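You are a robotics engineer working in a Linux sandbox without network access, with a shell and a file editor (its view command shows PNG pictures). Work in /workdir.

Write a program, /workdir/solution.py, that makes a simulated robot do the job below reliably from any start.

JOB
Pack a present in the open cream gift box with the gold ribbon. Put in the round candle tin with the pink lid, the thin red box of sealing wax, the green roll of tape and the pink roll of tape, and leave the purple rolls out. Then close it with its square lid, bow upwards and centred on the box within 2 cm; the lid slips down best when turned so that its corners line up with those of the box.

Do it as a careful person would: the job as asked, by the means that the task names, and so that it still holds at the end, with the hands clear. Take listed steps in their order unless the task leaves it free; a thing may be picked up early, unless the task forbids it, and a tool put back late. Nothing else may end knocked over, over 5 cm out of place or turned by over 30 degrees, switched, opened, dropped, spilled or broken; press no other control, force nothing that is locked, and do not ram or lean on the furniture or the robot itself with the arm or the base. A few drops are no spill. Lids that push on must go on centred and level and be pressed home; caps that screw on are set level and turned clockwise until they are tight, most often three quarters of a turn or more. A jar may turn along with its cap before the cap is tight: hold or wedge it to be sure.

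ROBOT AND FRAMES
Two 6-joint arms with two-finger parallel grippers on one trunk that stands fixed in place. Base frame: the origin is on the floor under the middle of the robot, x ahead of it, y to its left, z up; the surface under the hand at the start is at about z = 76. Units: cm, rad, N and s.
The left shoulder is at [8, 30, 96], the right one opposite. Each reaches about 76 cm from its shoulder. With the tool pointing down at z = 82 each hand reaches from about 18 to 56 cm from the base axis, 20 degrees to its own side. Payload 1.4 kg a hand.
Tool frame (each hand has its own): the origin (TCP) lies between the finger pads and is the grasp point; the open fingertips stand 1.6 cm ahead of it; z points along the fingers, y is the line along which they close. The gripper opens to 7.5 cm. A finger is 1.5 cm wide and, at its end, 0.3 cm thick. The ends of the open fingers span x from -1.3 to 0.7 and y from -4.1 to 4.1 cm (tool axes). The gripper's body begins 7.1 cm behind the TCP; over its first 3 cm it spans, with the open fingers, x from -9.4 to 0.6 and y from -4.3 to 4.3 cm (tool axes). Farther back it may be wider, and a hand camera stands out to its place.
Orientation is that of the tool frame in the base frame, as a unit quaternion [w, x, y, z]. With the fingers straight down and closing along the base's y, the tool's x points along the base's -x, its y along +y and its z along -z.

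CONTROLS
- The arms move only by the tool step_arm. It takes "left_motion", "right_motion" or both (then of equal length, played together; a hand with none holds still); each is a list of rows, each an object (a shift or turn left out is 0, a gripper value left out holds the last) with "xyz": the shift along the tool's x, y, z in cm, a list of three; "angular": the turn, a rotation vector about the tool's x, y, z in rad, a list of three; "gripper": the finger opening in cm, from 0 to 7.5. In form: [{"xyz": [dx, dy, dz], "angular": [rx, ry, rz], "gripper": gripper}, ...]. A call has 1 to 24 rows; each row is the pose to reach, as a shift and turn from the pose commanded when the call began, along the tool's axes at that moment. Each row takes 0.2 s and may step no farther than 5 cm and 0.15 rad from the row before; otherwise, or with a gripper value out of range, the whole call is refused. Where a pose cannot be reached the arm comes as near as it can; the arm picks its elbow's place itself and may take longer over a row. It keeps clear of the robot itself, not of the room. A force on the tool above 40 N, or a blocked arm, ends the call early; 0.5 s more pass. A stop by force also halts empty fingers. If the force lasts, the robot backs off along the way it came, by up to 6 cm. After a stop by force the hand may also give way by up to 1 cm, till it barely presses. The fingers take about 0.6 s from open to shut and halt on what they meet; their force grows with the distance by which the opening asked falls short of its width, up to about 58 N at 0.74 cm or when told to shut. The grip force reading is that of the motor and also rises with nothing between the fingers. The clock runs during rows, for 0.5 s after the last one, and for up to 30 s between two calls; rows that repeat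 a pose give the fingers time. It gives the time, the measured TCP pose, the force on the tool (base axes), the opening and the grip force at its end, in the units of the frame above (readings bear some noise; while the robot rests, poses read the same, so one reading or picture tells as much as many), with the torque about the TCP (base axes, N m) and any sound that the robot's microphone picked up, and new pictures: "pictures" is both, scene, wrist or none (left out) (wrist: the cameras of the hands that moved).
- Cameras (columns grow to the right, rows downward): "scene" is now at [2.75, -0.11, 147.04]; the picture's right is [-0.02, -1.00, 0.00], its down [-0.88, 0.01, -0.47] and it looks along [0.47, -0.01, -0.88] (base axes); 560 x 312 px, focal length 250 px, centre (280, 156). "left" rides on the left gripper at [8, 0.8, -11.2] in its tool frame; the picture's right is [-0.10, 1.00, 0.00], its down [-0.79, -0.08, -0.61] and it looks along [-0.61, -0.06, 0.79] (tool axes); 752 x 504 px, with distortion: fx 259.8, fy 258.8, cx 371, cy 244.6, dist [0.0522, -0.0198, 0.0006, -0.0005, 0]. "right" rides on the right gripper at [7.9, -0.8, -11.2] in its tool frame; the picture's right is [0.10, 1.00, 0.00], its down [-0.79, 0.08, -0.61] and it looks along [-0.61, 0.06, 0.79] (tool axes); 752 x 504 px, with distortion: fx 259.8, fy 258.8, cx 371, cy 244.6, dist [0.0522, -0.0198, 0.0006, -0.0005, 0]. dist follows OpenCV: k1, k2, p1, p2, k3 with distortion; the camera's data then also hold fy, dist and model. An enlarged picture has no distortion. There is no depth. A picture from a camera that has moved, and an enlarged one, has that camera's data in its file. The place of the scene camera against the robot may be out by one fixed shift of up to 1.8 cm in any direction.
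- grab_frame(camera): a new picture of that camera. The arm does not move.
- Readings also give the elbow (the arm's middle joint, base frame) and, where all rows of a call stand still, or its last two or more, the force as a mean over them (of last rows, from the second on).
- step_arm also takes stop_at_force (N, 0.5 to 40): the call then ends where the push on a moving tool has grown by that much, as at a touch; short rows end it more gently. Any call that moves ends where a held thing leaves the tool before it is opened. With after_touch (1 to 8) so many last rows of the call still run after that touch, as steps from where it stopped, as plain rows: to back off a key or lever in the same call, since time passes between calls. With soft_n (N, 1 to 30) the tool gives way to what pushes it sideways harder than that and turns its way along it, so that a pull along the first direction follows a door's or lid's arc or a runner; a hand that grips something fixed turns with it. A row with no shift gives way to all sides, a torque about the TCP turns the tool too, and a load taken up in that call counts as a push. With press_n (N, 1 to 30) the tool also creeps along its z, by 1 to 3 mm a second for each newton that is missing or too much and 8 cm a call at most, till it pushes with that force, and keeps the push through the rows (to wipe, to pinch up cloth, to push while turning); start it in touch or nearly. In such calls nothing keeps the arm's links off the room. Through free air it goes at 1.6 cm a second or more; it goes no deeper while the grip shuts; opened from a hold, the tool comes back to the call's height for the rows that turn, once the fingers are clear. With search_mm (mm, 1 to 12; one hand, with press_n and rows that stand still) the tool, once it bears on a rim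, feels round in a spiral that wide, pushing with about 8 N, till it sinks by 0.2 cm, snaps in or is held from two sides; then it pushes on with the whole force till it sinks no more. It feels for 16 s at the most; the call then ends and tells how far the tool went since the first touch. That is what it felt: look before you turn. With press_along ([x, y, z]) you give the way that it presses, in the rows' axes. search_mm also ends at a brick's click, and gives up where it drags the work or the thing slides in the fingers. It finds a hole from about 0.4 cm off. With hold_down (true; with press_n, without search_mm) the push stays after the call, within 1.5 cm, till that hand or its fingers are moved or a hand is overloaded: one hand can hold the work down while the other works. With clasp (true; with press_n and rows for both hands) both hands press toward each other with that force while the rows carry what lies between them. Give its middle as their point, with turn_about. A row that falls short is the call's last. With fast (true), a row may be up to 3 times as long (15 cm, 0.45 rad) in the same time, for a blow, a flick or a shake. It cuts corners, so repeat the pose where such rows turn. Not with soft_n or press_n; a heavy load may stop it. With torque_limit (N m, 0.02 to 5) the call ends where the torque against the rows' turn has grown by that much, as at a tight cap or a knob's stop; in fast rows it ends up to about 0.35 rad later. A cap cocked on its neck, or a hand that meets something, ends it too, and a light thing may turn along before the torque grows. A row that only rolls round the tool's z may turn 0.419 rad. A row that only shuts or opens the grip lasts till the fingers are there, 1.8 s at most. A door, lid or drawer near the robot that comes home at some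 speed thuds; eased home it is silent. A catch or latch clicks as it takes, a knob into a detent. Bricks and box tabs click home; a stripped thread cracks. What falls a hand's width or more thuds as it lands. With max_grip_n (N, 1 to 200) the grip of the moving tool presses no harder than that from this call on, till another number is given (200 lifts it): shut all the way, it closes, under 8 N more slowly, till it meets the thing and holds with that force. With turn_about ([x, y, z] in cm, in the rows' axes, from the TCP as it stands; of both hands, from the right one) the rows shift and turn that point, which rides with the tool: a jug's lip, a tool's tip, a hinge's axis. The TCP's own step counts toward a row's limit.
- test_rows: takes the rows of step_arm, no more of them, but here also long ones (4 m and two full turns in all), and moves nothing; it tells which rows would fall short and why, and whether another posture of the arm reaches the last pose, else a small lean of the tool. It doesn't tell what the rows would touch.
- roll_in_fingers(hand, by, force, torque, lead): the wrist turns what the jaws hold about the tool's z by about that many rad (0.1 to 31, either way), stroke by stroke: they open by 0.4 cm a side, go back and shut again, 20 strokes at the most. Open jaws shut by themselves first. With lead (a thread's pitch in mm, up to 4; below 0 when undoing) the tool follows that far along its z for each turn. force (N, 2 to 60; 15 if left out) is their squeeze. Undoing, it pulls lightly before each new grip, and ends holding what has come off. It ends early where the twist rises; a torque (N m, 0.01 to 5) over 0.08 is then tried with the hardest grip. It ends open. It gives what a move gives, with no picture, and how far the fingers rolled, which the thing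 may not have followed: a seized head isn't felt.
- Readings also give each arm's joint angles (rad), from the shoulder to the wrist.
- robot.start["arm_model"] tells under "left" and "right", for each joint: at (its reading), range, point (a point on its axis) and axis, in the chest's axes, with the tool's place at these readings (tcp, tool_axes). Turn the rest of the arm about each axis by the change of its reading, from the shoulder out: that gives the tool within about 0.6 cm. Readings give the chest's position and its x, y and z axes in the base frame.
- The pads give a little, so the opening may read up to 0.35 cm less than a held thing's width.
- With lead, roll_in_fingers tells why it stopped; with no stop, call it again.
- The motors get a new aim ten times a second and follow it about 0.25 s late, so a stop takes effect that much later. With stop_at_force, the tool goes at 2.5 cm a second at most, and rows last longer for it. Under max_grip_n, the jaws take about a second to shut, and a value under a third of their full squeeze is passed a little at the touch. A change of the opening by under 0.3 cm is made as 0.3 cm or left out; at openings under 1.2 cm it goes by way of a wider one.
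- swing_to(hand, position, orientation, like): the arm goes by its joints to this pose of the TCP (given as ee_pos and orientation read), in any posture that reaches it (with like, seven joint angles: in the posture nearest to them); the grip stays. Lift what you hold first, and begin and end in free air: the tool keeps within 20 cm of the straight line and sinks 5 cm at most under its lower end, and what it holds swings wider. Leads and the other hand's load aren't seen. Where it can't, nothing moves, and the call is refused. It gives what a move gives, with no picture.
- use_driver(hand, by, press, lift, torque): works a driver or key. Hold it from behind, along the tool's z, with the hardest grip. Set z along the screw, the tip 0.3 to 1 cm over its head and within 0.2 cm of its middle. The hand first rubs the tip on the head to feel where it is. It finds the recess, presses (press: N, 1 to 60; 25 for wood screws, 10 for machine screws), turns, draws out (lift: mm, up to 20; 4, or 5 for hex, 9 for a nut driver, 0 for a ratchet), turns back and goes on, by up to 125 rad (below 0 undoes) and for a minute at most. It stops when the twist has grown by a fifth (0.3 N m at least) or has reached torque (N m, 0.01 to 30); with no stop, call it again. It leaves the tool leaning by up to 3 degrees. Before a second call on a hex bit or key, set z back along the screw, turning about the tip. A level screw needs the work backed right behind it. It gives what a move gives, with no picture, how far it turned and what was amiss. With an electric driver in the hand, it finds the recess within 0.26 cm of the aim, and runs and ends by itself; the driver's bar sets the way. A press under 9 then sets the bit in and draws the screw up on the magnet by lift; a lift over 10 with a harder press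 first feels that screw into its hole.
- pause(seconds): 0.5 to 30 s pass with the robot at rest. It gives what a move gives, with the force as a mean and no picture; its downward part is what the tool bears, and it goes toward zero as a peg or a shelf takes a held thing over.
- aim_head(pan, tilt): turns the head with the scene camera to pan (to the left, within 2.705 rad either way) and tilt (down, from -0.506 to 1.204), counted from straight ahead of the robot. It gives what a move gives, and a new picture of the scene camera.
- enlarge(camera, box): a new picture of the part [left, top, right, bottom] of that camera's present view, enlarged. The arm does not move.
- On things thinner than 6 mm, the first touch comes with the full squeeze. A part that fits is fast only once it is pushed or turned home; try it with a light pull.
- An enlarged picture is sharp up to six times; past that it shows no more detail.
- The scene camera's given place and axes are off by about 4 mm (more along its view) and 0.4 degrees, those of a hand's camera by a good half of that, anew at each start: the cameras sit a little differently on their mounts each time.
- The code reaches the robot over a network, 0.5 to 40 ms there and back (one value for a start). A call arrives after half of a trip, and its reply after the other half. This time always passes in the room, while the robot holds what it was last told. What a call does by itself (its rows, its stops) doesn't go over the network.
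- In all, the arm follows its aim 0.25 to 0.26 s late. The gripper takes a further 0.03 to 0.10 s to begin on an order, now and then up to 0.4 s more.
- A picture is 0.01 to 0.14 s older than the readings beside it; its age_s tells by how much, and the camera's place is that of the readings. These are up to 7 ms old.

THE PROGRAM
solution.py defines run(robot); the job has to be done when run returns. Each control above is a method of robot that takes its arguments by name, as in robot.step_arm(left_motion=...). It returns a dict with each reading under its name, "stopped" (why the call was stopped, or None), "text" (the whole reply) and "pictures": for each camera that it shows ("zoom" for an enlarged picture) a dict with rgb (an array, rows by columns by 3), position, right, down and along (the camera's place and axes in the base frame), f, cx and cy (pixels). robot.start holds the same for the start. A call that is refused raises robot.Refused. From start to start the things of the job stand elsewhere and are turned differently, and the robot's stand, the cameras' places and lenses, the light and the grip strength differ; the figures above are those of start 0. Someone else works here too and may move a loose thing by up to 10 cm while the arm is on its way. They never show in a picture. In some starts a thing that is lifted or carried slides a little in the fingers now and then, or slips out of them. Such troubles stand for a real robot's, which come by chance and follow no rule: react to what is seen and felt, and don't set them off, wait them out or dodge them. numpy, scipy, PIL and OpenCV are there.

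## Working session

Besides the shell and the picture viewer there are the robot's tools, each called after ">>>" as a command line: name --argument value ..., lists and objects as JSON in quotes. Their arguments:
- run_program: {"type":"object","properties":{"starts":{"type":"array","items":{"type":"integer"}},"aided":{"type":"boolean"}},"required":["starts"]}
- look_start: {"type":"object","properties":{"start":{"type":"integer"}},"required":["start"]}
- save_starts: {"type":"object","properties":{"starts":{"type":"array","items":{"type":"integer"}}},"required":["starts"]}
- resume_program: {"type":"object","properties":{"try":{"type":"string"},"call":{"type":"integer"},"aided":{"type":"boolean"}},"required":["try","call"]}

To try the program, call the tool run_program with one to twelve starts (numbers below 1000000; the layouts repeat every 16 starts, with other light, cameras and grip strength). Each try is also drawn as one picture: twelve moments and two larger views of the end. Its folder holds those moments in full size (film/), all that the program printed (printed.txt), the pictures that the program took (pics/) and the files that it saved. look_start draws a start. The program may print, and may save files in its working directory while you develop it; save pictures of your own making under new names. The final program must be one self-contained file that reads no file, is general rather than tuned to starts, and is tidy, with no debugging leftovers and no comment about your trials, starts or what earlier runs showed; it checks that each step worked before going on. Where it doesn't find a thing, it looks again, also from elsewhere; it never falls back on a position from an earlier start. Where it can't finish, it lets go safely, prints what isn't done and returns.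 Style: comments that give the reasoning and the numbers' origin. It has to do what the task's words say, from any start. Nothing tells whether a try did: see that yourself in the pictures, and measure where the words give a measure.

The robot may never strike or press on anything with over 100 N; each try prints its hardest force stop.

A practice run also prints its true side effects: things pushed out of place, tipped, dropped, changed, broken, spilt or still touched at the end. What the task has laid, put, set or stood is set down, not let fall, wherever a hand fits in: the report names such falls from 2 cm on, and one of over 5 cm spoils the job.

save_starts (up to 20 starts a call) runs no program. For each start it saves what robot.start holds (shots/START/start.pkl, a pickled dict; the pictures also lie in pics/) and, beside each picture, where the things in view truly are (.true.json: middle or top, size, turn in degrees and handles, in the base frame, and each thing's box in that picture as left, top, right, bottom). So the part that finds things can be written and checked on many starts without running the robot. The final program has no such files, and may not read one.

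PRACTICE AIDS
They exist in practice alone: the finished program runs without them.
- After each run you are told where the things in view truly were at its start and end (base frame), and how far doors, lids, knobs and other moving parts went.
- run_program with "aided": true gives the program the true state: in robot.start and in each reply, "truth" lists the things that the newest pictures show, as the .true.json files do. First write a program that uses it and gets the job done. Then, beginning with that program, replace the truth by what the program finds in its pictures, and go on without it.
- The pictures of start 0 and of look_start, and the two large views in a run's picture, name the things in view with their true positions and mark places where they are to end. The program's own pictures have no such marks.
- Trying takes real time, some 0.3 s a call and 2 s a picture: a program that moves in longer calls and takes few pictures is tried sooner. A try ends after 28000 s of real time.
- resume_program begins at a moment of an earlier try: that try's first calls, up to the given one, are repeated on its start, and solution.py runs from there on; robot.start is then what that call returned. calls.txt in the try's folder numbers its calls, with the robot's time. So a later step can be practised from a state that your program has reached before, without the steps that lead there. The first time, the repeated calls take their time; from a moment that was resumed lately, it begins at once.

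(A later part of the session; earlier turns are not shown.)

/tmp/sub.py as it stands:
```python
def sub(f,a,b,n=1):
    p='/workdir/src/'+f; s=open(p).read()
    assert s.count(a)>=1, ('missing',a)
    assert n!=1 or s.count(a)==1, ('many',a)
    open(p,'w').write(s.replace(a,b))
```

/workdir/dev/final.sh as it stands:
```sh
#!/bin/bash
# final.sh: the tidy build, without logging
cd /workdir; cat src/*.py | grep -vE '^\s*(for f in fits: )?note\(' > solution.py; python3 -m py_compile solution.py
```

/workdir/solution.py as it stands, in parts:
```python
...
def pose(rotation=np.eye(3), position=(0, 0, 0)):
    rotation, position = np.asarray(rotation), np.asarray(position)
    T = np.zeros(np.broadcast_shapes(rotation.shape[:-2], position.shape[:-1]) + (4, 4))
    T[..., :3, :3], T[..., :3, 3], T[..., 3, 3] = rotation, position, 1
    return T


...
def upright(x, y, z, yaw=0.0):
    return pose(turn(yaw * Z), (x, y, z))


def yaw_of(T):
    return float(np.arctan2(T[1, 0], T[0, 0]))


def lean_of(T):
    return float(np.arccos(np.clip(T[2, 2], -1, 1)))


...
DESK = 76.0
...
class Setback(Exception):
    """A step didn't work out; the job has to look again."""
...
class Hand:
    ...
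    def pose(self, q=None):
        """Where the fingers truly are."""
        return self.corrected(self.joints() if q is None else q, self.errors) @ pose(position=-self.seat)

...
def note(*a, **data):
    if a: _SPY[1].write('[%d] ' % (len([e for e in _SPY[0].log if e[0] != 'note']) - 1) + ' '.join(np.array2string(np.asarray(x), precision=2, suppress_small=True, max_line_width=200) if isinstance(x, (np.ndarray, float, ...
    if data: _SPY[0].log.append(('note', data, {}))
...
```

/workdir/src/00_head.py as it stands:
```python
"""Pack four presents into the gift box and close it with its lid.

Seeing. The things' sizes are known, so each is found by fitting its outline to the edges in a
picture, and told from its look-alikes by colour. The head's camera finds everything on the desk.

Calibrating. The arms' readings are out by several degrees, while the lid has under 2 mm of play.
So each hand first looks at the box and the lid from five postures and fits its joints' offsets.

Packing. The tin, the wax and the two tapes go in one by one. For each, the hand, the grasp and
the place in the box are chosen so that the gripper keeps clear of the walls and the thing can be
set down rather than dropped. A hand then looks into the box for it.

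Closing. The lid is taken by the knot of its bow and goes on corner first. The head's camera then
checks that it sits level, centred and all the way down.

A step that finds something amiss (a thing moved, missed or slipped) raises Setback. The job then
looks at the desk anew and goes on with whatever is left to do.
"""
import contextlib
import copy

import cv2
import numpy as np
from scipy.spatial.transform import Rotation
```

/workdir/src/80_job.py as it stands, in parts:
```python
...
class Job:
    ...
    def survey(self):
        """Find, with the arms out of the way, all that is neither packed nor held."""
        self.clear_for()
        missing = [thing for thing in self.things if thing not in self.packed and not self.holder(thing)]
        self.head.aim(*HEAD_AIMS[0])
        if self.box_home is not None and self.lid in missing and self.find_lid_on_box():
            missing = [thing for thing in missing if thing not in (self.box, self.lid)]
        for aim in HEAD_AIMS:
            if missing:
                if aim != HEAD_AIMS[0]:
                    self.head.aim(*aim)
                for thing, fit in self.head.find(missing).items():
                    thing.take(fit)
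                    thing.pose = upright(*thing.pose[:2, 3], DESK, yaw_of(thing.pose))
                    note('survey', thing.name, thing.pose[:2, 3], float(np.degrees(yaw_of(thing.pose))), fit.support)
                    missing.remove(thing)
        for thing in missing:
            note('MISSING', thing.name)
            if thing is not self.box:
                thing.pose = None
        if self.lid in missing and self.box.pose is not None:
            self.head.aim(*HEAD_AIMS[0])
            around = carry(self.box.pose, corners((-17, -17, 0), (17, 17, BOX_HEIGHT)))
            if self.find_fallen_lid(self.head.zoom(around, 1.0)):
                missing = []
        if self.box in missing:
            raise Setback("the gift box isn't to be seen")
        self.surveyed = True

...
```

```bash
cd /workdir && python3 - <<'E'
import sys; sys.path.insert(0,'/tmp')
from sub import sub
sub('80_job.py','''                    thing.pose = upright(*thing.pose[:2, 3], DESK, yaw_of(thing.pose))
                    note('survey\'''','''                    if lean_of(thing.pose) < 0.1:  # else it is a lid that still leans on the box
                        thing.pose = upright(*thing.pose[:2, 3], DESK, yaw_of(thing.pose))
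                    note('survey\'''')
sub('00_head.py','''A step that finds something amiss (a thing moved, missed or slipped) raises Setback. The job then
looks at the desk anew and goes on with whatever is left to do.
''','''A step that finds something amiss (a thing moved, missed or slipped) raises Setback; a thing that
has slid far down in the fingers is put back first. The job then looks at the desk anew and goes
on with whatever is left to do.
''')
E
dev/final.sh && awk 'length>120' solution.py | wc -l; grep -c 'note(' solution.py; wc -l solution.py; python3 -m pyflakes solution.py 2>&1 | head; cp solution.py keep/solution_031_tidy.py; cp -r src keep/src_031; cat src/60_plan.py
```

```text
0
0
1722 solution.py
python3.13: No module named pyflakes


# ---------------------------------------------------------------------------
# Planning: poses that keep the gripper clear of everything and that the arm can take.
# A plan's cost is about 0 where it is roomy and passes 1 where the hand would graze something.
# ---------------------------------------------------------------------------

RIM = DESK + BOX_HEIGHT
PAD_X = -0.35  # the middle of the fingertips' pads
RELEASE = 0.4  # how much wider than a thing the fingers open inside the box


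def optimise(cost, middle, span, rounds=36, size=130):
    """Differential evolution within middle +- span. Returns the least cost and its numbers."""
    random = np.random.default_rng(0)
    low, high = np.subtract(middle, span), np.add(middle, span)
    herd = random.uniform(low, high, (12 * size, len(span)))
    costs = cost(herd)
    for _ in range(rounds):
        best = np.argsort(costs)[:size // 3]
        a, b, c = herd[random.choice(best, (3, size))]
        trials = np.clip(a + 0.7 * (b - c), low, high)
        herd, costs = np.vstack([herd[best], trials]), np.r_[costs[best], cost(trials)]
    return costs.min(), herd[costs.argmin()]


def tightness(clearance, scale=0.45):
    """1 at a graze, a tenth at 1 cm; within a collision it goes on rising evenly."""
    return np.exp(-np.maximum(clearance, 0) / scale) + np.maximum(-clearance, 0) / scale


def strain(hand, tools):
    ease = hand.solve(tools)[1]
    return 0.4 * (1 - np.clip(ease, 0, 1)) ** 2 + np.where(ease < 0, 2 - ease, 0)


def clearance(tools, opening, obstacles):
    """The least distance from the gripper at each pose to solids, listed as (shape, pose)."""
    sight = np.linspace(0, CAMERA[-1, :3], 12)  # the camera has to see between the fingers
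    balls = np.vstack([np.pad(np.vstack([gripper_cloud(opening), sight]), ((0, 0), (0, 1))), CAMERA])
    least = np.full(len(tools), 9.0)
    for shape, T in obstacles:
        distance = shape.distance(carry(inv(T) @ tools, balls[:, :3])) - balls[:, 3]
        least = np.minimum(least, distance.min(1))
    return least


def width_of(shape):
    return 2 * RIBBON_HALF if shape is LID else 2 * shape.half[1]


def tips_of(grip):
    """How high the fingertips are over the underside of what they hold."""
    return carry(grip, (FINGER_FRONT, 0, FINGER_Z[0]))[2]


def grip_on(shape, tilt):
    """The tool's pose in a thing's frame: leaning by tilt along its x, closing across it."""
    axes = tool_axes(0, tilt)
    # Heights of the fingertips and of the middle of the pinch. The lid is held by its knot, the
    # standing wax box by its upper 2.2 cm and flat things with the tips just off the desk.
    if shape is LID:
        tips, pinch = LID_HEIGHT + 0.35, KNOT_TOP - 0.8
    else:
        tips = max(shape.height - 1.9, 0.3)
        pinch = max(tips + 0.9, shape.height - 1.2)
    height = tips - tips_of(pose(axes))
    along = (pinch - height - PAD_X * axes[2, 0]) / axes[2, 2]
    return pose(axes, pinch * Z - axes @ (PAD_X, 0, along))


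def plan_pick(hand, shape, T, tilt, obstacles):
    """The cost and the thing's frame, turned so that grip_on gives the best grasp."""
    yaws = np.arange(0, 2 * np.pi - 0.01, shape.period or np.radians(5))
    frames = T @ pose(turn(yaws[:, None] * Z))
    tools = frames @ grip_on(shape, tilt)
    opening = min(width_of(shape) + 2.2, OPEN)
    cost = (tightness(clearance(tools, opening, obstacles), 0.8)
            + np.maximum(strain(hand, tools), strain(hand, shifted(tools, 3 * Z)))
            + 0.03 * hand.solve(tools)[0][:, 5] ** 2)
    # Beyond the job's things stands clutter that isn't modelled, up to 12 cm tall: keep over
    # the thing or on the near side of it.
    body = carry(tools, np.vstack([gripper_cloud(opening), CAMERA[:, :3]]))
    beyond = np.where(body[..., 2] < DESK + 12.5, body[..., 0] - T[0, 3], 0).max(1)
    cost += 0.03 * np.maximum(beyond - 6, 0) * (T[0, 3] + beyond > 50)
    return cost.min(), frames[cost.argmin()]


def plan_relay(hand, taker, tilt, obstacles):
    """The cost and the place on the desk for a hand's load, from where `taker` can grasp it anew.

    The places tried lie in the middle of the desk, in front of all clutter.
    """
    shape = hand.load.shape
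    frames = np.array([upright(x, y, DESK, yaw) for x in (40, 42, 44) for y in range(-15, 16, 3)
                       for yaw in np.arange(24) * np.pi / 12])
    giving, *taking = (strain(who, frames @ grip) + tightness(clearance(frames @ grip, OPEN, obstacles), 1.2)
                       for who, grip in [(hand, hand.grip)] + [
                           (taker, upright(0, 0, 0, yaw) @ grip_on(shape, tilt)) for yaw in (0, np.pi)])
    room = np.min([other.outside(carry(inv(T) @ frames, shape.foot)).min(1) for other, T in obstacles], 0)
    cost = giving + np.minimum(*taking) + tightness(room - 1, 1.2)
    return cost.min(), frames[cost.argmin()]


def rest_height(centres, packed):
    """For places in the box, the height of the highest thing under them."""
    return np.max([np.full(len(centres), BOX_FLOOR)]
                  + [(shape.outside(carry(inv(T), centres)) < 0) * (T[2, 3] + shape.height) for shape, T in packed], 0)


def plan_place(hand, shape, grip, box, packed):
    """The cost, the thing's pose in the box, and the shift from there to its way in at the rim.

    The gripper's rail is nearly as long as the box is wide, so the hand goes in leaning, with
    the camera hanging outside the near wall. `packed` lists (shape, pose) in the box's frame.
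    """
    cloud = gripper_cloud(min(width_of(shape) + RELEASE, OPEN))
    inner = BOX_HALF - BOX_WALL

    def unpack(trials):  # a trial: x, y, yaw, two leans, height over its rest, and x, y of the way in
        centre = np.c_[trials[:, :2], np.zeros(len(trials))]
        rest, off_centre = rest_height(centre, packed), np.zeros(len(trials))
        for other, T in packed:  # only the tapes are stacked, and only on the round things' middles
            on = np.isclose(rest, T[2, 3] + other.height)
            apart = np.hypot(*(centre - T[:3, 3])[:, :2].T)
            off_centre += on * (np.maximum(apart - other.half[1] + 1.9, 0) + 9 * (other is WAX) + 3 * (shape is WAX))
        axes = turn(trials[:, 2:3] * Z) @ turn(np.c_[trials[:, 3:5], np.zeros(len(trials))])
        low = (shape.hull @ axes[:, 2].T).min(0)
        frames = pose(axes, centre + (rest + trials[:, 5] - low)[:, None] * Z)
        entry = np.c_[trials[:, 6:], BOX_HEIGHT + 0.8 - rest - trials[:, 5]]
        return frames, entry, rest, off_centre

    def cost(trials):
        frames, entry, rest, off_centre = unpack(trials)
        total = np.maximum(strain(hand, box @ frames @ grip), strain(hand, box @ shifted(frames, entry) @ grip))
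        total += (0.5 * off_centre + 0.25 * (frames[:, 2, 3] - rest) + 0.02 * np.hypot(*entry[:, :2].T)
                  + 3 * trials[:, 3] ** 2 * (shape is WAX))
        if not packed:  # leave room beside the first thing
            total -= 0.15 * np.sqrt(np.abs(trials[:, :2]) + 0.1).sum(1) + 0.1 * np.abs(trials[:, :2]).min(1)
        worth = total < np.sort(total)[:200].max() + 1  # skip what is hopeless already
        frames, entry, rest = frames[worth], entry[worth], rest[worth]
        # A graze only pushes the box aside, but fingers that open against two walls would lift it.
        fingers = carry(frames @ grip, cloud)
        sunk = np.where(fingers[..., 2:] < BOX_HEIGHT + 0.3, fingers, frames[:, None, :3, 3])
        total[worth] += 3 * tightness(2 * inner - np.ptp(sunk[..., :2], axis=1).max(1), 0.22)
        least = np.full(len(frames), 9.0)
        for share in (0, 0.3, 0.6, 0.9):
            at = shifted(frames, share * entry)
            fingers, thing, camera = carry(at @ grip, cloud), carry(at, shape.hull), carry(at @ grip, CAMERA[:, :3])
            inside = np.concatenate([fingers, thing], 1)
            to_wall = inner - np.maximum(np.abs(inside[..., 0]), np.abs(inside[..., 1]))
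            gaps = [gap(to_wall, inside[..., 2] - BOX_HEIGHT),
                    gap(np.abs(BOX.outside(camera) + BOX_WALL / 2), camera[..., 2] - BOX_HEIGHT) - CAMERA[:, 3],
                    fingers[..., 2] - BOX_FLOOR + 1.2]
            for other, T in packed if share < 0.5 else []:
                under = (T[2, 3] + other.height < rest + 0.01)[:, None]
                gaps += [other.distance(carry(inv(T), fingers)) + 1.2 * under,
                         other.distance(carry(inv(T), thing)) + 9 * under]
            least = np.minimum(least, np.min([g.min(1) for g in gaps], 0))
        total[worth] += tightness(least)
        total[~worth] += 9
        return total

    toward = box[:3, 3] - hand.chain.base
    facing = np.arctan2(toward[1], toward[0]) - yaw_of(box)
    room = inner - shape.half[1]
    least, best = optimise(cost, [0, 0, facing, 0, 0, 0.6, 0, 0], [room, room, 2.0, 0.25, 0.25, 0.6, 2.5, 2.5])
    frames, entry = unpack(best[None])[:2]
    return least, frames[0], entry[0]


def plan_look(hand, target, height):
    """The cost and the pose from which the hand's camera looks straight down on a point."""
    def tools(trials):  # a trial: heading, roll, tilt, and the camera's x, y off the point
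        axes = turn(trials[:, :1] * Z) @ turn(trials[:, 1:2] * X) @ turn(-trials[:, 2:3] * Y) @ DOWN
        eye = target + np.c_[trials[:, 3:], np.full(len(trials), height)]
        return pose(axes, eye - axes @ hand.mount[:3, 3])

    def cost(trials):
        cameras = tools(trials) @ hand.mount
        right, down, ahead = np.einsum("nij,ni->jn", cameras[:, :3, :3], target - cameras[:, :3, 3])
        # The gripper fills the picture's lower half, so the point belongs 0.4 rad above its middle.
        return (strain(hand, tools(trials)) + 0.1 * np.hypot(*trials[:, 3:].T) + 0.02 * trials[:, 0] ** 2
                + np.arctan2(right, ahead) ** 2 + 3 * (np.arctan2(down, ahead) + 0.4) ** 2)

    least, best = optimise(cost, [0, 0, 0.1, 0, 0], [2.6, 0.7, 0.6, 8, 8])
    return least, tools(best[None])[0]
```

>>> run_program --starts '[3000,3001,3002,3003,3004,3005,3006,3007,3008,3009,3010,3011]' --aided false

```text
start 3000: the program ran to its end; ended at 287 s after 195 calls; force stops 0; side effects: none; picture: runs/031_start3000/film.png
truly, at the start (base frame, cm): rose candle tin middle [50.0, 13.0, 76.8], turned -90.0 degrees; gift box middle [39.0, -10.4, 80.8], turned 53.0 degrees; sealing wax box middle [42.1, 16.5, 78.3], turned -171.0 degrees; washi tape roll middle [24.6, 13.2, 76.7], turned 91.0 degrees; washi tape roll middle [25.8, -12.7, 76.7], turned -68.0 degrees; box lid middle [34.0, -33.2, 78.6], turned -24.0 degrees; polishing block middle [45.0, 35.0, 78.6], turned -90.0 degrees; sticker pack middle [54.6, -25.5, 81.7], turned -90.0 degrees; polish tin lid middle [45.0, 44.5, 78.3], turned -90.0 degrees; eraser middle [53.5, 27.5, 76.6], turned -20.0 degrees; beeswax polish tin middle [45.0, 44.5, 77.3], turned -90.0 degrees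; sticker pack middle [57.4, -25.0, 81.9], turned -90.0 degrees; sticker pack middle [58.8, -24.5, 82.1], turned -90.0 degrees; sticker pack middle [60.2, -23.7, 81.7], turned -90.0 degrees; rose tin lid middle [50.0, 13.0, 77.4], turned -90.0 degrees; tape drawer middle [43.0, -31.0, 65.9], slid to 0.0 (shut 0.0, open 30.0)
truly, at the end (base frame, cm): rose candle tin middle [36.7, -10.0, 77.2], turned -131.0 degrees; gift box middle [39.8, -10.0, 80.8], turned 53.0 degrees; sealing wax box middle [41.4, -11.2, 78.7], turned 168.0 degrees; washi tape roll middle [37.5, -8.2, 80.5], turned -83.0 degrees; box lid middle [39.7, -10.1, 85.7], turned 53.0 degrees; polish tin lid middle [45.0, 44.5, 78.3], turned -90.0 degrees; polishing block middle [45.0, 35.0, 78.6], turned -90.0 degrees; beeswax polish tin middle [45.0, 44.5, 77.3], turned -90.0 degrees; duster middle [48.5, 57.5, 80.6], turned 0.0 degrees; kraft card middle [55.0, -47.0, 76.0], turned -93.0 degrees; sticker pack middle [54.6, -25.5, 81.7], turned -90.0 degrees; wooden rubber stamp middle [54.0, -60.0, 79.9], turned -90.0 degrees; eraser middle [53.5, 27.5, 76.6], turned -20.0 degrees; tester pad middle [58.8, 37.0, 76.3], turned -86.0 degrees; sticker pack middle [57.4, -25.0, 81.9], turned -90.0 degrees; sticker pack middle [58.8, -24.5, 82.1], turned -90.0 degrees
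truly, parts that move: tape drawer slides from 0 (shut) to 300 (open) mm: 0 at the start, 0 to 0 on the way, 0 at the end; card drawer slides from 0 (shut) to 300 (open) mm: 0 at the start, 0 to 0 on the way, 0 at the end; bow notebook cover turns from 0 (shut) to 180 (open) degrees: -0 at the start, -0 to -0 on the way, -0 at the end
Done: the four presents are in the box and its lid is on.

start 3001: the program ran to its end; ended at 291 s after 206 calls; force stops 0; side effects: none; picture: runs/031_start3001/film.png
truly, at the start (base frame, cm): gift box middle [57.9, 2.3, 80.8], turned -99.0 degrees; sealing wax box middle [46.9, 23.7, 78.3], turned -85.0 degrees; washi tape roll middle [38.5, 4.9, 76.7], turned -109.0 degrees; washi tape roll middle [38.8, -7.6, 76.7], turned -34.0 degrees; box lid middle [46.1, -33.6, 78.6], turned -166.0 degrees; polishing block middle [55.0, 40.0, 78.6], turned -90.0 degrees; rose tin lid middle [60.0, 18.0, 77.4], turned -90.0 degrees; card drawer middle [53.0, 28.3, 65.9], slid to 0.0 (shut 0.0, open 30.0); tape drawer middle [53.0, -26.0, 65.9], slid to 0.0 (shut 0.0, open 30.0); polish tin lid middle [55.0, 49.5, 78.3], turned -90.0 degrees; eraser middle [63.5, 32.5, 76.6], turned -20.0 degrees; beeswax polish tin middle [55.0, 49.5, 77.3], turned -90.0 degrees; sticker pack middle [64.6, -20.5, 81.7], turned -90.0 degrees; sticker pack middle [67.4, -20.0, 81.9], turned -90.0 degrees; kraft card middle [65.0, -42.0, 76.0], turned -93.0 degrees; sticker pack middle [68.8, -19.5, 82.1], turned -90.0 degrees
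truly, at the end (base frame, cm): gift box middle [58.4, 2.4, 80.8], turned -99.0 degrees; sealing wax box middle [58.4, 4.6, 78.7], turned -95.0 degrees; washi tape roll middle [59.9, -0.4, 79.0], turned -155.0 degrees; washi tape roll middle [59.7, -0.4, 80.5], turned -55.0 degrees; box lid middle [58.4, 2.4, 85.7], turned 170.0 degrees; polishing block middle [55.0, 40.0, 78.6], turned -90.0 degrees; polish tin lid middle [55.0, 49.5, 78.3], turned -90.0 degrees; beeswax polish tin middle [55.0, 49.5, 77.3], turned -90.0 degrees; duster middle [58.5, 62.5, 80.6], turned 0.0 degrees; eraser middle [63.5, 32.5, 76.6], turned -20.0 degrees; wooden rubber stamp middle [64.0, -55.0, 79.9], turned -90.0 degrees; kraft card middle [65.0, -42.0, 76.0], turned -93.0 degrees; card drawer middle [53.0, 28.3, 65.9], slid to 0.0 (shut 0.0, open 30.0); tester pad middle [68.8, 42.0, 76.3], turned -86.0 degrees; tape drawer middle [53.0, -26.0, 65.9], slid to 0.0 (shut 0.0, open 30.0); sticker pack middle [64.6, -20.5, 81.7], turned -90.0 degrees
truly, parts that move: card drawer slides from 0 (shut) to 300 (open) mm: 0 at the start, 0 to 0 on the way, 0 at the end; tape drawer slides from 0 (shut) to 300 (open) mm: 0 at the start, 0 to 0 on the way, 0 at the end; bow notebook cover turns from 0 (shut) to 180 (open) degrees: -0 at the start, -0 to -0 on the way, -0 at the end
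Done: the four presents are in the box and its lid is on.

start 3002: the program ran to its end; ended at 291 s after 188 calls; force stops 0; side effects: none; picture: runs/031_start3002/film.png
truly, at the start (base frame, cm): gift box middle [52.8, -6.9, 80.8], turned 96.0 degrees; sealing wax box middle [47.8, 10.7, 78.3], turned 128.0 degrees; washi tape roll middle [35.5, 4.3, 76.7], turned 120.0 degrees; washi tape roll middle [40.4, -9.5, 76.7], turned -115.0 degrees; box lid middle [40.5, -28.9, 78.6], turned 54.0 degrees; polishing block middle [55.0, 35.0, 78.6], turned -90.0 degrees; polish tin lid middle [55.0, 44.5, 78.3], turned -90.0 degrees; beeswax polish tin middle [55.0, 44.5, 77.3], turned -90.0 degrees; sticker pack middle [64.6, -25.5, 81.7], turned -90.0 degrees; tape drawer middle [53.0, -31.0, 65.9], slid to 0.0 (shut 0.0, open 30.0); eraser middle [63.5, 27.5, 76.6], turned -20.0 degrees; card drawer middle [53.0, 23.3, 65.9], slid to 0.0 (shut 0.0, open 30.0); rose tin lid middle [60.0, 13.0, 77.4], turned -90.0 degrees; sticker pack middle [67.4, -25.0, 81.9], turned -90.0 degrees; sticker pack middle [68.8, -24.5, 82.1], turned -90.0 degrees; sticker pack middle [70.2, -23.7, 81.7], turned -90.0 degrees
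truly, at the end (base frame, cm): gift box middle [52.9, -6.1, 80.8], turned 96.0 degrees; washi tape roll middle [55.0, -9.0, 79.0], turned 85.0 degrees; washi tape roll middle [54.9, -8.9, 80.5], turned -173.0 degrees; box lid middle [52.9, -6.2, 85.7], turned 6.0 degrees; polish tin lid middle [55.0, 44.5, 78.3], turned -90.0 degrees; polishing block middle [55.0, 35.0, 78.6], turned -90.0 degrees; beeswax polish tin middle [55.0, 44.5, 77.3], turned -90.0 degrees; duster middle [58.5, 57.5, 80.6], turned 0.0 degrees; kraft card middle [65.0, -47.0, 76.0], turned -93.0 degrees; sticker pack middle [64.6, -25.5, 81.7], turned -90.0 degrees; eraser middle [63.5, 27.5, 76.6], turned -20.0 degrees; wooden rubber stamp middle [64.0, -60.0, 79.9], turned -90.0 degrees; tape drawer middle [53.0, -31.0, 65.9], slid to 0.0 (shut 0.0, open 30.0); tester pad middle [68.8, 37.0, 76.3], turned -86.0 degrees; sticker pack middle [67.4, -25.0, 81.9], turned -90.0 degrees; sticker pack middle [68.8, -24.5, 82.1], turned -90.0 degrees
truly, parts that move: tape drawer slides from 0 (shut) to 300 (open) mm: 0 at the start, 0 to 0 on the way, 0 at the end; card drawer slides from 0 (shut) to 300 (open) mm: 0 at the start, 0 to 0 on the way, 0 at the end; bow notebook cover turns from 0 (shut) to 180 (open) degrees: -0 at the start, -0 to -0 on the way, -0 at the end
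Done: the four presents are in the box and its lid is on.

start 3003: the program ran to its end; ended at 346 s after 244 calls; force stops 0; side effects: none; picture: runs/031_start3003/film.png
truly, at the start (base frame, cm): rose candle tin middle [60.0, 18.0, 76.8], turned -90.0 degrees; gift box middle [54.1, 3.7, 80.8], turned -97.0 degrees; sealing wax box middle [38.1, 16.1, 78.3], turned -74.0 degrees; washi tape roll middle [48.9, 17.0, 76.7], turned -87.0 degrees; washi tape roll middle [36.9, -4.8, 76.7], turned 82.0 degrees; box lid middle [39.3, -20.5, 78.6], turned 92.0 degrees; rose tin lid middle [60.0, 18.0, 77.4], turned -90.0 degrees; card drawer middle [53.0, 28.3, 65.9], slid to 0.0 (shut 0.0, open 30.0); polish tin lid middle [55.0, 49.5, 78.3], turned -90.0 degrees; tape drawer middle [53.0, -26.0, 65.9], slid to 0.0 (shut 0.0, open 30.0); eraser middle [63.5, 32.5, 76.6], turned -20.0 degrees; beeswax polish tin middle [55.0, 49.5, 77.3], turned -90.0 degrees; sticker pack middle [64.6, -20.5, 81.7], turned -90.0 degrees; sticker pack middle [67.4, -20.0, 81.9], turned -90.0 degrees; kraft card middle [65.0, -42.0, 76.0], turned -93.0 degrees; sticker pack middle [68.8, -19.5, 82.1], turned -90.0 degrees
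truly, at the end (base frame, cm): gift box middle [54.5, 3.1, 80.8], turned -98.0 degrees; box lid middle [54.4, 3.1, 85.7], turned 172.0 degrees; polishing block middle [55.0, 40.0, 78.6], turned -90.0 degrees; polish tin lid middle [55.0, 49.5, 78.3], turned -90.0 degrees; beeswax polish tin middle [55.0, 49.5, 77.3], turned -90.0 degrees; duster middle [58.5, 62.5, 80.6], turned 0.0 degrees; kraft card middle [65.0, -42.0, 76.0], turned -93.0 degrees; eraser middle [63.5, 32.5, 76.6], turned -20.0 degrees; wooden rubber stamp middle [64.0, -55.0, 79.9], turned -90.0 degrees; sticker pack middle [64.6, -20.5, 81.7], turned -90.0 degrees; tape drawer middle [53.0, -26.0, 65.9], slid to 0.0 (shut 0.0, open 30.0); tester pad middle [68.8, 42.0, 76.3], turned -86.0 degrees; card drawer middle [53.0, 28.3, 65.9], slid to 0.0 (shut 0.0, open 30.0); sticker pack middle [67.4, -20.0, 81.9], turned -90.0 degrees; sticker pack middle [68.8, -19.5, 82.1], turned -90.0 degrees; sticker pack middle [70.2, -18.7, 81.7], turned -90.0 degrees
truly, parts that move: card drawer slides from 0 (shut) to 300 (open) mm: 0 at the start, 0 to 0 on the way, 0 at the end; tape drawer slides from 0 (shut) to 300 (open) mm: 0 at the start, 0 to 0 on the way, 0 at the end; bow notebook cover turns from 0 (shut) to 180 (open) degrees: -0 at the start, -0 to -0 on the way, -0 at the end
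Looking again: the lid isn't where it was
Done: the four presents are in the box and its lid is on.

start 3004: the program ran to its end; ended at 313 s after 214 calls; force stops 0; side effects: none; picture: runs/031_start3004/film.png
truly, at the start (base frame, cm): rose candle tin middle [50.0, 23.0, 76.8], turned -90.0 degrees; gift box middle [43.5, 2.2, 80.8], turned -178.0 degrees; sealing wax box middle [32.8, 28.9, 78.3], turned -132.0 degrees; washi tape roll middle [31.6, 5.6, 76.7], turned -40.0 degrees; washi tape roll middle [32.7, -1.6, 76.7], turned 103.0 degrees; box lid middle [33.6, -28.7, 78.6], turned -110.0 degrees; rose tin lid middle [50.0, 23.0, 77.4], turned -90.0 degrees; polishing block middle [45.0, 45.0, 78.6], turned -90.0 degrees; eraser middle [53.5, 37.5, 76.6], turned -20.0 degrees; kraft card middle [55.0, -37.0, 76.0], turned -93.0 degrees; sticker pack middle [54.6, -15.5, 81.7], turned -90.0 degrees; card drawer middle [43.0, 33.3, 65.9], slid to 0.0 (shut 0.0, open 30.0); sticker pack middle [57.4, -15.0, 81.9], turned -90.0 degrees; tape drawer middle [43.0, -21.0, 65.9], slid to 0.0 (shut 0.0, open 30.0); sticker pack middle [58.8, -14.5, 82.1], turned -90.0 degrees; wooden rubber stamp middle [54.0, -50.0, 79.9], turned -90.0 degrees
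truly, at the end (base frame, cm): rose candle tin middle [46.8, 4.6, 77.2], turned -95.0 degrees; gift box middle [44.0, 2.7, 80.8], turned -177.0 degrees; sealing wax box middle [43.9, 0.7, 78.7], turned -107.0 degrees; washi tape roll middle [47.3, 5.3, 79.0], turned 31.0 degrees; box lid middle [44.0, 2.7, 85.7], turned -178.0 degrees; polishing block middle [45.0, 45.0, 78.6], turned -90.0 degrees; polish tin lid middle [45.0, 54.5, 78.3], turned -90.0 degrees; beeswax polish tin middle [45.0, 54.5, 77.3], turned -90.0 degrees; wooden rubber stamp middle [54.0, -50.0, 79.9], turned -90.0 degrees; eraser middle [53.5, 37.5, 76.6], turned -20.0 degrees; kraft card middle [55.0, -37.0, 76.0], turned -93.0 degrees; tester pad middle [58.8, 47.0, 76.3], turned -86.0 degrees; duster middle [48.5, 67.5, 80.6], turned 0.0 degrees; card drawer middle [43.0, 33.3, 65.9], slid to 0.0 (shut 0.0, open 30.0); sticker pack middle [54.6, -15.5, 81.7], turned -90.0 degrees; ink pad middle [59.0, -63.0, 76.8], turned -90.0 degrees
truly, parts that move: card drawer slides from 0 (shut) to 300 (open) mm: 0 at the start, 0 to 0 on the way, 0 at the end; tape drawer slides from 0 (shut) to 300 (open) mm: 0 at the start, 0 to 0 on the way, 0 at the end; bow notebook cover turns from 0 (shut) to 180 (open) degrees: -0 at the start, -0 to -0 on the way, -0 at the end
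Looking again: the gift box isn't where it was
Done: the four presents are in the box and its lid is on.

start 3005: the program ran to its end; ended at 334 s after 219 calls; force stops 0; side effects: none; picture: runs/031_start3005/film.png
truly, at the start (base frame, cm): rose candle tin middle [50.0, 13.0, 76.8], turned -90.0 degrees; gift box middle [49.4, -1.6, 80.8], turned 62.0 degrees; sealing wax box middle [41.0, 21.6, 78.3], turned -80.0 degrees; washi tape roll middle [34.9, -2.1, 76.7], turned 44.0 degrees; washi tape roll middle [25.9, -16.7, 76.7], turned 159.0 degrees; box lid middle [36.4, -40.0, 78.6], turned -43.0 degrees; polishing block middle [45.0, 35.0, 78.6], turned -90.0 degrees; sticker pack middle [54.6, -25.5, 81.7], turned -90.0 degrees; polish tin lid middle [45.0, 44.5, 78.3], turned -90.0 degrees; eraser middle [53.5, 27.5, 76.6], turned -20.0 degrees; beeswax polish tin middle [45.0, 44.5, 77.3], turned -90.0 degrees; sticker pack middle [57.4, -25.0, 81.9], turned -90.0 degrees; sticker pack middle [58.8, -24.5, 82.1], turned -90.0 degrees; sticker pack middle [60.2, -23.7, 81.7], turned -90.0 degrees; tape drawer middle [43.0, -31.0, 65.9], slid to 0.0 (shut 0.0, open 30.0); rose tin lid middle [50.0, 13.0, 77.4], turned -90.0 degrees
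truly, at the end (base frame, cm): gift box middle [49.9, -1.4, 80.8], turned 63.0 degrees; sealing wax box middle [50.1, -0.7, 78.9], turned 17.0 degrees; washi tape roll middle [53.3, -1.6, 80.3], turned 62.0 degrees; washi tape roll middle [53.5, -1.6, 81.8], turned -143.0 degrees; box lid middle [49.8, -1.4, 85.7], turned 63.0 degrees; polish tin lid middle [45.0, 44.5, 78.3], turned -90.0 degrees; beeswax polish tin middle [45.0, 44.5, 77.3], turned -90.0 degrees; polishing block middle [45.0, 35.0, 78.6], turned -90.0 degrees; duster middle [48.5, 57.5, 80.6], turned 0.0 degrees; kraft card middle [55.0, -47.0, 76.0], turned -93.0 degrees; sticker pack middle [54.6, -25.5, 81.7], turned -90.0 degrees; sticker pack middle [57.4, -25.0, 81.9], turned -90.0 degrees; eraser middle [53.5, 27.5, 76.6], turned -20.0 degrees; wooden rubber stamp middle [54.0, -60.0, 79.9], turned -90.0 degrees; tester pad middle [58.8, 37.0, 76.3], turned -86.0 degrees; sticker pack middle [58.8, -24.5, 82.1], turned -90.0 degrees
truly, parts that move: tape drawer slides from 0 (shut) to 300 (open) mm: 0 at the start, 0 to 0 on the way, 0 at the end; card drawer slides from 0 (shut) to 300 (open) mm: 0 at the start, 0 to 0 on the way, 0 at the end; bow notebook cover turns from 0 (shut) to 180 (open) degrees: -0 at the start, -0 to -0 on the way, -0 at the end
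Looking again: stopped in row 7 (left hand): the held thing left the tool
Done: the four presents are in the box and its lid is on.

start 3006: the program ran to its end; ended at 692 s after 467 calls; force stops 0; side effects: none; picture: runs/031_start3006/film.png
truly, at the start (base frame, cm): rose candle tin middle [60.0, 18.0, 76.8], turned -90.0 degrees; gift box middle [54.5, 1.6, 80.8], turned 157.0 degrees; sealing wax box middle [40.0, 23.2, 78.3], turned -66.0 degrees; washi tape roll middle [51.9, 14.4, 76.7], turned 10.0 degrees; washi tape roll middle [36.8, -5.1, 76.7], turned 71.0 degrees; box lid middle [50.1, -25.6, 78.6], turned -108.0 degrees; rose tin lid middle [60.0, 18.0, 77.4], turned -90.0 degrees; card drawer middle [53.0, 28.3, 65.9], slid to 0.0 (shut 0.0, open 30.0); tape drawer middle [53.0, -26.0, 65.9], slid to 0.0 (shut 0.0, open 30.0); polish tin lid middle [55.0, 49.5, 78.3], turned -90.0 degrees; eraser middle [63.5, 32.5, 76.6], turned -20.0 degrees; beeswax polish tin middle [55.0, 49.5, 77.3], turned -90.0 degrees; sticker pack middle [64.6, -20.5, 81.7], turned -90.0 degrees; sticker pack middle [67.4, -20.0, 81.9], turned -90.0 degrees; kraft card middle [65.0, -42.0, 76.0], turned -93.0 degrees; sticker pack middle [68.8, -19.5, 82.1], turned -90.0 degrees
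truly, at the end (base frame, cm): gift box middle [54.5, 1.6, 80.8], turned 157.0 degrees; sealing wax box middle [53.0, -0.6, 78.7], turned -129.0 degrees; washi tape roll middle [54.9, 10.8, 76.7], turned 84.0 degrees; washi tape roll middle [36.8, -5.1, 76.7], turned 71.0 degrees; box lid middle [50.1, -25.6, 78.6], turned -108.0 degrees; polishing block middle [55.0, 40.0, 78.6], turned -90.0 degrees; polish tin lid middle [55.0, 49.5, 78.3], turned -90.0 degrees; beeswax polish tin middle [55.0, 49.5, 77.3], turned -90.0 degrees; duster middle [58.5, 62.5, 80.6], turned 0.0 degrees; kraft card middle [65.0, -42.0, 76.0], turned -93.0 degrees; wooden rubber stamp middle [64.0, -55.0, 79.9], turned -90.0 degrees; eraser middle [63.5, 32.5, 76.6], turned -20.0 degrees; card drawer middle [53.0, 28.3, 65.9], slid to 0.0 (shut 0.0, open 30.0); tester pad middle [68.8, 42.0, 76.3], turned -86.0 degrees; sticker pack middle [64.6, -20.5, 81.7], turned -90.0 degrees; tape drawer middle [53.0, -26.0, 65.9], slid to 0.0 (shut 0.0, open 30.0)
truly, parts that move: card drawer slides from 0 (shut) to 300 (open) mm: 0 at the start, 0 to 0 on the way, 0 at the end; tape drawer slides from 0 (shut) to 300 (open) mm: 0 at the start, 0 to 0 on the way, 0 at the end; bow notebook cover turns from 0 (shut) to 180 (open) degrees: -0 at the start, -0 to -0 on the way, -0 at the end
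Looking again: stopped in row 7 (left hand): the held thing left the tool
Looking again: the green tape isn't to be seen
Looking again: the green tape isn't to be seen
Looking again: the green tape isn't to be seen
Looking again: the green tape isn't to be seen
Looking again: the green tape isn't to be seen
Looking again: the green tape isn't to be seen
Looking again: the green tape isn't to be seen
Looking again: the green tape isn't to be seen
Looking again: the green tape isn't to be seen
Looking again: the green tape isn't to be seen
Looking again: the green tape isn't to be seen
Looking again: the green tape isn't to be seen
Looking again: the green tape isn't to be seen
Not done: the green tape isn't in the box; the pink tape isn't in the box; the box isn't closed

start 3007: the program ran to its end; ended at 286 s after 198 calls; force stops 0; side effects: none; picture: runs/031_start3007/film.png
truly, at the start (base frame, cm): rose candle tin middle [55.0, 23.0, 76.8], turned -90.0 degrees; gift box middle [49.2, 6.5, 80.8], turned -114.0 degrees; sealing wax box middle [35.1, 30.6, 78.3], turned 48.0 degrees; washi tape roll middle [32.5, 15.5, 76.7], turned -165.0 degrees; washi tape roll middle [33.4, -10.2, 76.7], turned -15.0 degrees; box lid middle [40.6, -26.0, 78.6], turned 61.0 degrees; rose tin lid middle [55.0, 23.0, 77.4], turned -90.0 degrees; polishing block middle [50.0, 45.0, 78.6], turned -90.0 degrees; eraser middle [58.5, 37.5, 76.6], turned -20.0 degrees; card drawer middle [48.0, 33.3, 65.9], slid to 0.0 (shut 0.0, open 30.0); kraft card middle [60.0, -37.0, 76.0], turned -93.0 degrees; sticker pack middle [59.6, -15.5, 81.7], turned -90.0 degrees; tape drawer middle [48.0, -21.0, 65.9], slid to 0.0 (shut 0.0, open 30.0); sticker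 pack middle [62.4, -15.0, 81.9], turned -90.0 degrees; polish tin lid middle [50.0, 54.5, 78.3], turned -90.0 degrees; beeswax polish tin middle [50.0, 54.5, 77.3], turned -90.0 degrees
truly, at the end (base frame, cm): gift box middle [49.8, 6.5, 80.8], turned -114.0 degrees; sealing wax box middle [50.3, 8.5, 78.7], turned 90.0 degrees; washi tape roll middle [49.6, 3.3, 79.0], turned 144.0 degrees; washi tape roll middle [49.7, 3.5, 80.5], turned -58.0 degrees; box lid middle [49.7, 6.4, 85.7], turned 66.0 degrees; polishing block middle [50.0, 45.0, 78.6], turned -90.0 degrees; polish tin lid middle [50.0, 54.5, 78.3], turned -90.0 degrees; beeswax polish tin middle [50.0, 54.5, 77.3], turned -90.0 degrees; eraser middle [58.5, 37.5, 76.6], turned -20.0 degrees; wooden rubber stamp middle [59.0, -50.0, 79.9], turned -90.0 degrees; kraft card middle [60.0, -37.0, 76.0], turned -93.0 degrees; duster middle [53.5, 67.5, 80.6], turned 0.0 degrees; card drawer middle [48.0, 33.3, 65.9], slid to 0.0 (shut 0.0, open 30.0); tester pad middle [63.8, 47.0, 76.3], turned -86.0 degrees; sticker pack middle [59.6, -15.5, 81.7], turned -90.0 degrees; ink pad middle [64.0, -63.0, 76.8], turned -90.0 degrees
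truly, parts that move: card drawer slides from 0 (shut) to 300 (open) mm: 0 at the start, 0 to 0 on the way, 0 at the end; tape drawer slides from 0 (shut) to 300 (open) mm: 0 at the start, 0 to 0 on the way, 0 at the end; bow notebook cover turns from 0 (shut) to 180 (open) degrees: -0 at the start, -0 to -0 on the way, -0 at the end
Done: the four presents are in the box and its lid is on.

start 3008: the program ran to its end; ended at 283 s after 195 calls; force stops 0; side effects: none; picture: runs/031_start3008/film.png
truly, at the start (base frame, cm): gift box middle [48.4, 0.8, 80.8], turned -90.0 degrees; sealing wax box middle [38.1, 16.7, 78.3], turned 61.0 degrees; washi tape roll middle [34.9, 1.8, 76.7], turned 8.0 degrees; washi tape roll middle [35.5, -7.0, 76.7], turned -22.0 degrees; box lid middle [42.1, -20.1, 78.6], turned -159.0 degrees; polishing block middle [50.0, 40.0, 78.6], turned -90.0 degrees; rose tin lid middle [55.0, 18.0, 77.4], turned -90.0 degrees; eraser middle [58.5, 32.5, 76.6], turned -20.0 degrees; sticker pack middle [59.6, -20.5, 81.7], turned -90.0 degrees; card drawer middle [48.0, 28.3, 65.9], slid to 0.0 (shut 0.0, open 30.0); polish tin lid middle [50.0, 49.5, 78.3], turned -90.0 degrees; tape drawer middle [48.0, -26.0, 65.9], slid to 0.0 (shut 0.0, open 30.0); beeswax polish tin middle [50.0, 49.5, 77.3], turned -90.0 degrees; sticker pack middle [62.4, -20.0, 81.9], turned -90.0 degrees; kraft card middle [60.0, -42.0, 76.0], turned -93.0 degrees; sticker pack middle [63.8, -19.5, 82.1], turned -90.0 degrees
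truly, at the end (base frame, cm): rose candle tin middle [51.4, 4.0, 77.2], turned -56.0 degrees; gift box middle [48.9, 1.4, 80.8], turned -89.0 degrees; sealing wax box middle [48.5, -0.2, 78.7], turned 61.0 degrees; washi tape roll middle [50.1, 4.5, 80.5], turned 41.0 degrees; box lid middle [48.9, 1.4, 85.7], turned -180.0 degrees; polishing block middle [50.0, 40.0, 78.6], turned -90.0 degrees; polish tin lid middle [50.0, 49.5, 78.3], turned -90.0 degrees; beeswax polish tin middle [50.0, 49.5, 77.3], turned -90.0 degrees; duster middle [53.5, 62.5, 80.6], turned 0.0 degrees; kraft card middle [60.0, -42.0, 76.0], turned -93.0 degrees; wooden rubber stamp middle [59.0, -55.0, 79.9], turned -90.0 degrees; eraser middle [58.5, 32.5, 76.6], turned -20.0 degrees; tester pad middle [63.8, 42.0, 76.3], turned -86.0 degrees; sticker pack middle [59.6, -20.5, 81.7], turned -90.0 degrees; card drawer middle [48.0, 28.3, 65.9], slid to 0.0 (shut 0.0, open 30.0); tape drawer middle [48.0, -26.0, 65.9], slid to 0.0 (shut 0.0, open 30.0)
truly, parts that move: card drawer slides from 0 (shut) to 300 (open) mm: 0 at the start, 0 to 0 on the way, 0 at the end; tape drawer slides from 0 (shut) to 300 (open) mm: 0 at the start, 0 to 0 on the way, 0 at the end; bow notebook cover turns from 0 (shut) to 180 (open) degrees: -0 at the start, -0 to -0 on the way, -0 at the end
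Done: the four presents are in the box and its lid is on.

start 3009: the program ran to its end; ended at 335 s after 227 calls; force stops 0; side effects: none; picture: runs/031_start3009/film.png
truly, at the start (base frame, cm): rose candle tin middle [60.0, 13.0, 76.8], turned -90.0 degrees; gift box middle [58.4, -4.6, 80.8], turned 59.0 degrees; sealing wax box middle [41.6, 1.6, 78.3], turned 151.0 degrees; washi tape roll middle [35.0, -8.2, 76.7], turned 160.0 degrees; washi tape roll middle [38.4, -18.8, 76.7], turned 74.0 degrees; box lid middle [52.5, -39.3, 78.6], turned -92.0 degrees; polishing block middle [55.0, 35.0, 78.6], turned -90.0 degrees; polish tin lid middle [55.0, 44.5, 78.3], turned -90.0 degrees; beeswax polish tin middle [55.0, 44.5, 77.3], turned -90.0 degrees; tape drawer middle [53.0, -31.0, 65.9], slid to 0.0 (shut 0.0, open 30.0); sticker pack middle [64.6, -25.5, 81.7], turned -90.0 degrees; eraser middle [63.5, 27.5, 76.6], turned -20.0 degrees; card drawer middle [53.0, 23.3, 65.9], slid to 0.0 (shut 0.0, open 30.0); rose tin lid middle [60.0, 13.0, 77.4], turned -90.0 degrees; sticker pack middle [67.4, -25.0, 81.9], turned -90.0 degrees; sticker pack middle [68.8, -24.5, 82.1], turned -90.0 degrees
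truly, at the end (base frame, cm): gift box middle [58.6, -4.3, 80.8], turned 59.0 degrees; washi tape roll middle [60.9, -7.6, 79.0], turned 177.0 degrees; washi tape roll middle [60.7, -7.5, 80.5], turned 91.0 degrees; box lid middle [58.6, -4.4, 85.7], turned -121.0 degrees; polish tin lid middle [55.0, 44.5, 78.3], turned -90.0 degrees; beeswax polish tin middle [55.0, 44.5, 77.3], turned -90.0 degrees; polishing block middle [55.0, 35.0, 78.6], turned -90.0 degrees; duster middle [58.5, 57.5, 80.6], turned 0.0 degrees; sticker pack middle [64.6, -25.5, 81.7], turned -90.0 degrees; kraft card middle [65.0, -47.0, 76.0], turned -93.0 degrees; tape drawer middle [53.0, -31.0, 65.9], slid to 0.0 (shut 0.0, open 30.0); sticker pack middle [67.4, -25.0, 81.9], turned -90.0 degrees; eraser middle [63.5, 27.5, 76.6], turned -20.0 degrees; wooden rubber stamp middle [64.0, -60.0, 79.9], turned -90.0 degrees; sticker pack middle [68.8, -24.5, 82.1], turned -90.0 degrees; tester pad middle [68.8, 37.0, 76.3], turned -86.0 degrees
truly, parts that move: tape drawer slides from 0 (shut) to 300 (open) mm: 0 at the start, 0 to 0 on the way, 0 at the end; card drawer slides from 0 (shut) to 300 (open) mm: 0 at the start, 0 to 0 on the way, 0 at the end; bow notebook cover turns from 0 (shut) to 180 (open) degrees: -0 at the start, -0 to -0 on the way, -0 at the end
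Looking again: the lid isn't where it was
Done: the four presents are in the box and its lid is on.

start 3010: the program ran to its end; ended at 310 s after 211 calls; force stops 0; side effects: none; picture: runs/031_start3010/film.png
truly, at the start (base frame, cm): rose candle tin middle [50.0, 18.0, 76.8], turned -90.0 degrees; gift box middle [49.2, 0.3, 80.8], turned -152.0 degrees; sealing wax box middle [27.0, 26.1, 78.3], turned -154.0 degrees; washi tape roll middle [28.4, 11.6, 76.7], turned 37.0 degrees; washi tape roll middle [27.0, -2.1, 76.7], turned 34.0 degrees; box lid middle [32.8, -21.7, 78.6], turned 82.0 degrees; polishing block middle [45.0, 40.0, 78.6], turned -90.0 degrees; eraser middle [53.5, 32.5, 76.6], turned -20.0 degrees; sticker pack middle [54.6, -20.5, 81.7], turned -90.0 degrees; rose tin lid middle [50.0, 18.0, 77.4], turned -90.0 degrees; sticker pack middle [57.4, -20.0, 81.9], turned -90.0 degrees; polish tin lid middle [45.0, 49.5, 78.3], turned -90.0 degrees; sticker pack middle [58.8, -19.5, 82.1], turned -90.0 degrees; card drawer middle [43.0, 28.3, 65.9], slid to 0.0 (shut 0.0, open 30.0); kraft card middle [55.0, -42.0, 76.0], turned -93.0 degrees; tape drawer middle [43.0, -26.0, 65.9], slid to 0.0 (shut 0.0, open 30.0)
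truly, at the end (base frame, cm): gift box middle [49.7, 0.2, 80.8], turned -151.0 degrees; box lid middle [49.6, 0.2, 85.7], turned 119.0 degrees; polishing block middle [45.0, 40.0, 78.6], turned -90.0 degrees; polish tin lid middle [45.0, 49.5, 78.3], turned -90.0 degrees; beeswax polish tin middle [45.0, 49.5, 77.3], turned -90.0 degrees; kraft card middle [55.0, -42.0, 76.0], turned -93.0 degrees; eraser middle [53.5, 32.5, 76.6], turned -20.0 degrees; wooden rubber stamp middle [54.0, -55.0, 79.9], turned -90.0 degrees; duster middle [48.5, 62.5, 80.6], turned 0.0 degrees; tester pad middle [58.8, 42.0, 76.3], turned -86.0 degrees; sticker pack middle [54.6, -20.5, 81.7], turned -90.0 degrees; sticker pack middle [57.4, -20.0, 81.9], turned -90.0 degrees; sticker pack middle [58.8, -19.5, 82.1], turned -90.0 degrees; card drawer middle [43.0, 28.3, 65.9], slid to 0.0 (shut 0.0, open 30.0); tape drawer middle [43.0, -26.0, 65.9], slid to 0.0 (shut 0.0, open 30.0); sticker pack middle [63.2, -21.8, 82.5], turned -90.0 degrees
truly, parts that move: card drawer slides from 0 (shut) to 300 (open) mm: 0 at the start, 0 to 0 on the way, 0 at the end; tape drawer slides from 0 (shut) to 300 (open) mm: 0 at the start, 0 to 0 on the way, 0 at the end; bow notebook cover turns from 0 (shut) to 180 (open) degrees: -0 at the start, -0 to -0 on the way, -0 at the end
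Done: the four presents are in the box and its lid is on.

start 3011: the program ran to its end; ended at 403 s after 271 calls; force stops 0; side effects: none; picture: runs/031_start3011/film.png
truly, at the start (base frame, cm): rose candle tin middle [55.0, 13.0, 76.8], turned -90.0 degrees; gift box middle [53.2, -6.9, 80.8], turned -114.0 degrees; sealing wax box middle [43.0, 14.5, 78.3], turned 163.0 degrees; washi tape roll middle [31.2, 11.6, 76.7], turned -26.0 degrees; washi tape roll middle [39.9, -5.1, 76.7], turned 112.0 degrees; box lid middle [45.0, -42.1, 78.6], turned 80.0 degrees; polishing block middle [50.0, 35.0, 78.6], turned -90.0 degrees; polish tin lid middle [50.0, 44.5, 78.3], turned -90.0 degrees; beeswax polish tin middle [50.0, 44.5, 77.3], turned -90.0 degrees; sticker pack middle [59.6, -25.5, 81.7], turned -90.0 degrees; eraser middle [58.5, 27.5, 76.6], turned -20.0 degrees; tape drawer middle [48.0, -31.0, 65.9], slid to 0.0 (shut 0.0, open 30.0); sticker pack middle [62.4, -25.0, 81.9], turned -90.0 degrees; sticker pack middle [63.8, -24.5, 82.1], turned -90.0 degrees; card drawer middle [48.0, 23.3, 65.9], slid to 0.0 (shut 0.0, open 30.0); rose tin lid middle [55.0, 13.0, 77.4], turned -90.0 degrees
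truly, at the end (base frame, cm): rose candle tin middle [56.7, -5.4, 77.2], turned -80.0 degrees; gift box middle [53.7, -6.7, 80.8], turned -114.0 degrees; washi tape roll middle [56.5, -7.0, 80.5], turned 66.0 degrees; box lid middle [53.6, -6.7, 85.7], turned -114.0 degrees; polish tin lid middle [50.0, 44.5, 78.3], turned -90.0 degrees; polishing block middle [50.0, 35.0, 78.6], turned -90.0 degrees; beeswax polish tin middle [50.0, 44.5, 77.3], turned -90.0 degrees; duster middle [53.5, 57.5, 80.6], turned 0.0 degrees; kraft card middle [60.0, -47.0, 76.0], turned -93.0 degrees; sticker pack middle [59.6, -25.5, 81.7], turned -90.0 degrees; eraser middle [58.5, 27.5, 76.6], turned -20.0 degrees; wooden rubber stamp middle [59.0, -60.0, 79.9], turned -90.0 degrees; sticker pack middle [62.4, -25.0, 81.9], turned -90.0 degrees; tester pad middle [63.8, 37.0, 76.3], turned -86.0 degrees; tape drawer middle [48.0, -31.0, 65.9], slid to 0.0 (shut 0.0, open 30.0); sticker pack middle [63.8, -24.5, 82.1], turned -90.0 degrees
truly, parts that move: tape drawer slides from 0 (shut) to 300 (open) mm: 0 at the start, 0 to 0 on the way, 0 at the end; card drawer slides from 0 (shut) to 300 (open) mm: 0 at the start, 0 to 0 on the way, 0 at the end; bow notebook cover turns from 0 (shut) to 180 (open) degrees: -0 at the start, -0 to -0 on the way, -0 at the end
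Looking again: the pink tape isn't where it was
Looking again: the lid slid down in the fingers
Looking again: stopped in row 5 (right hand): the held thing left the tool
Done: the four presents are in the box and its lid is on.
```

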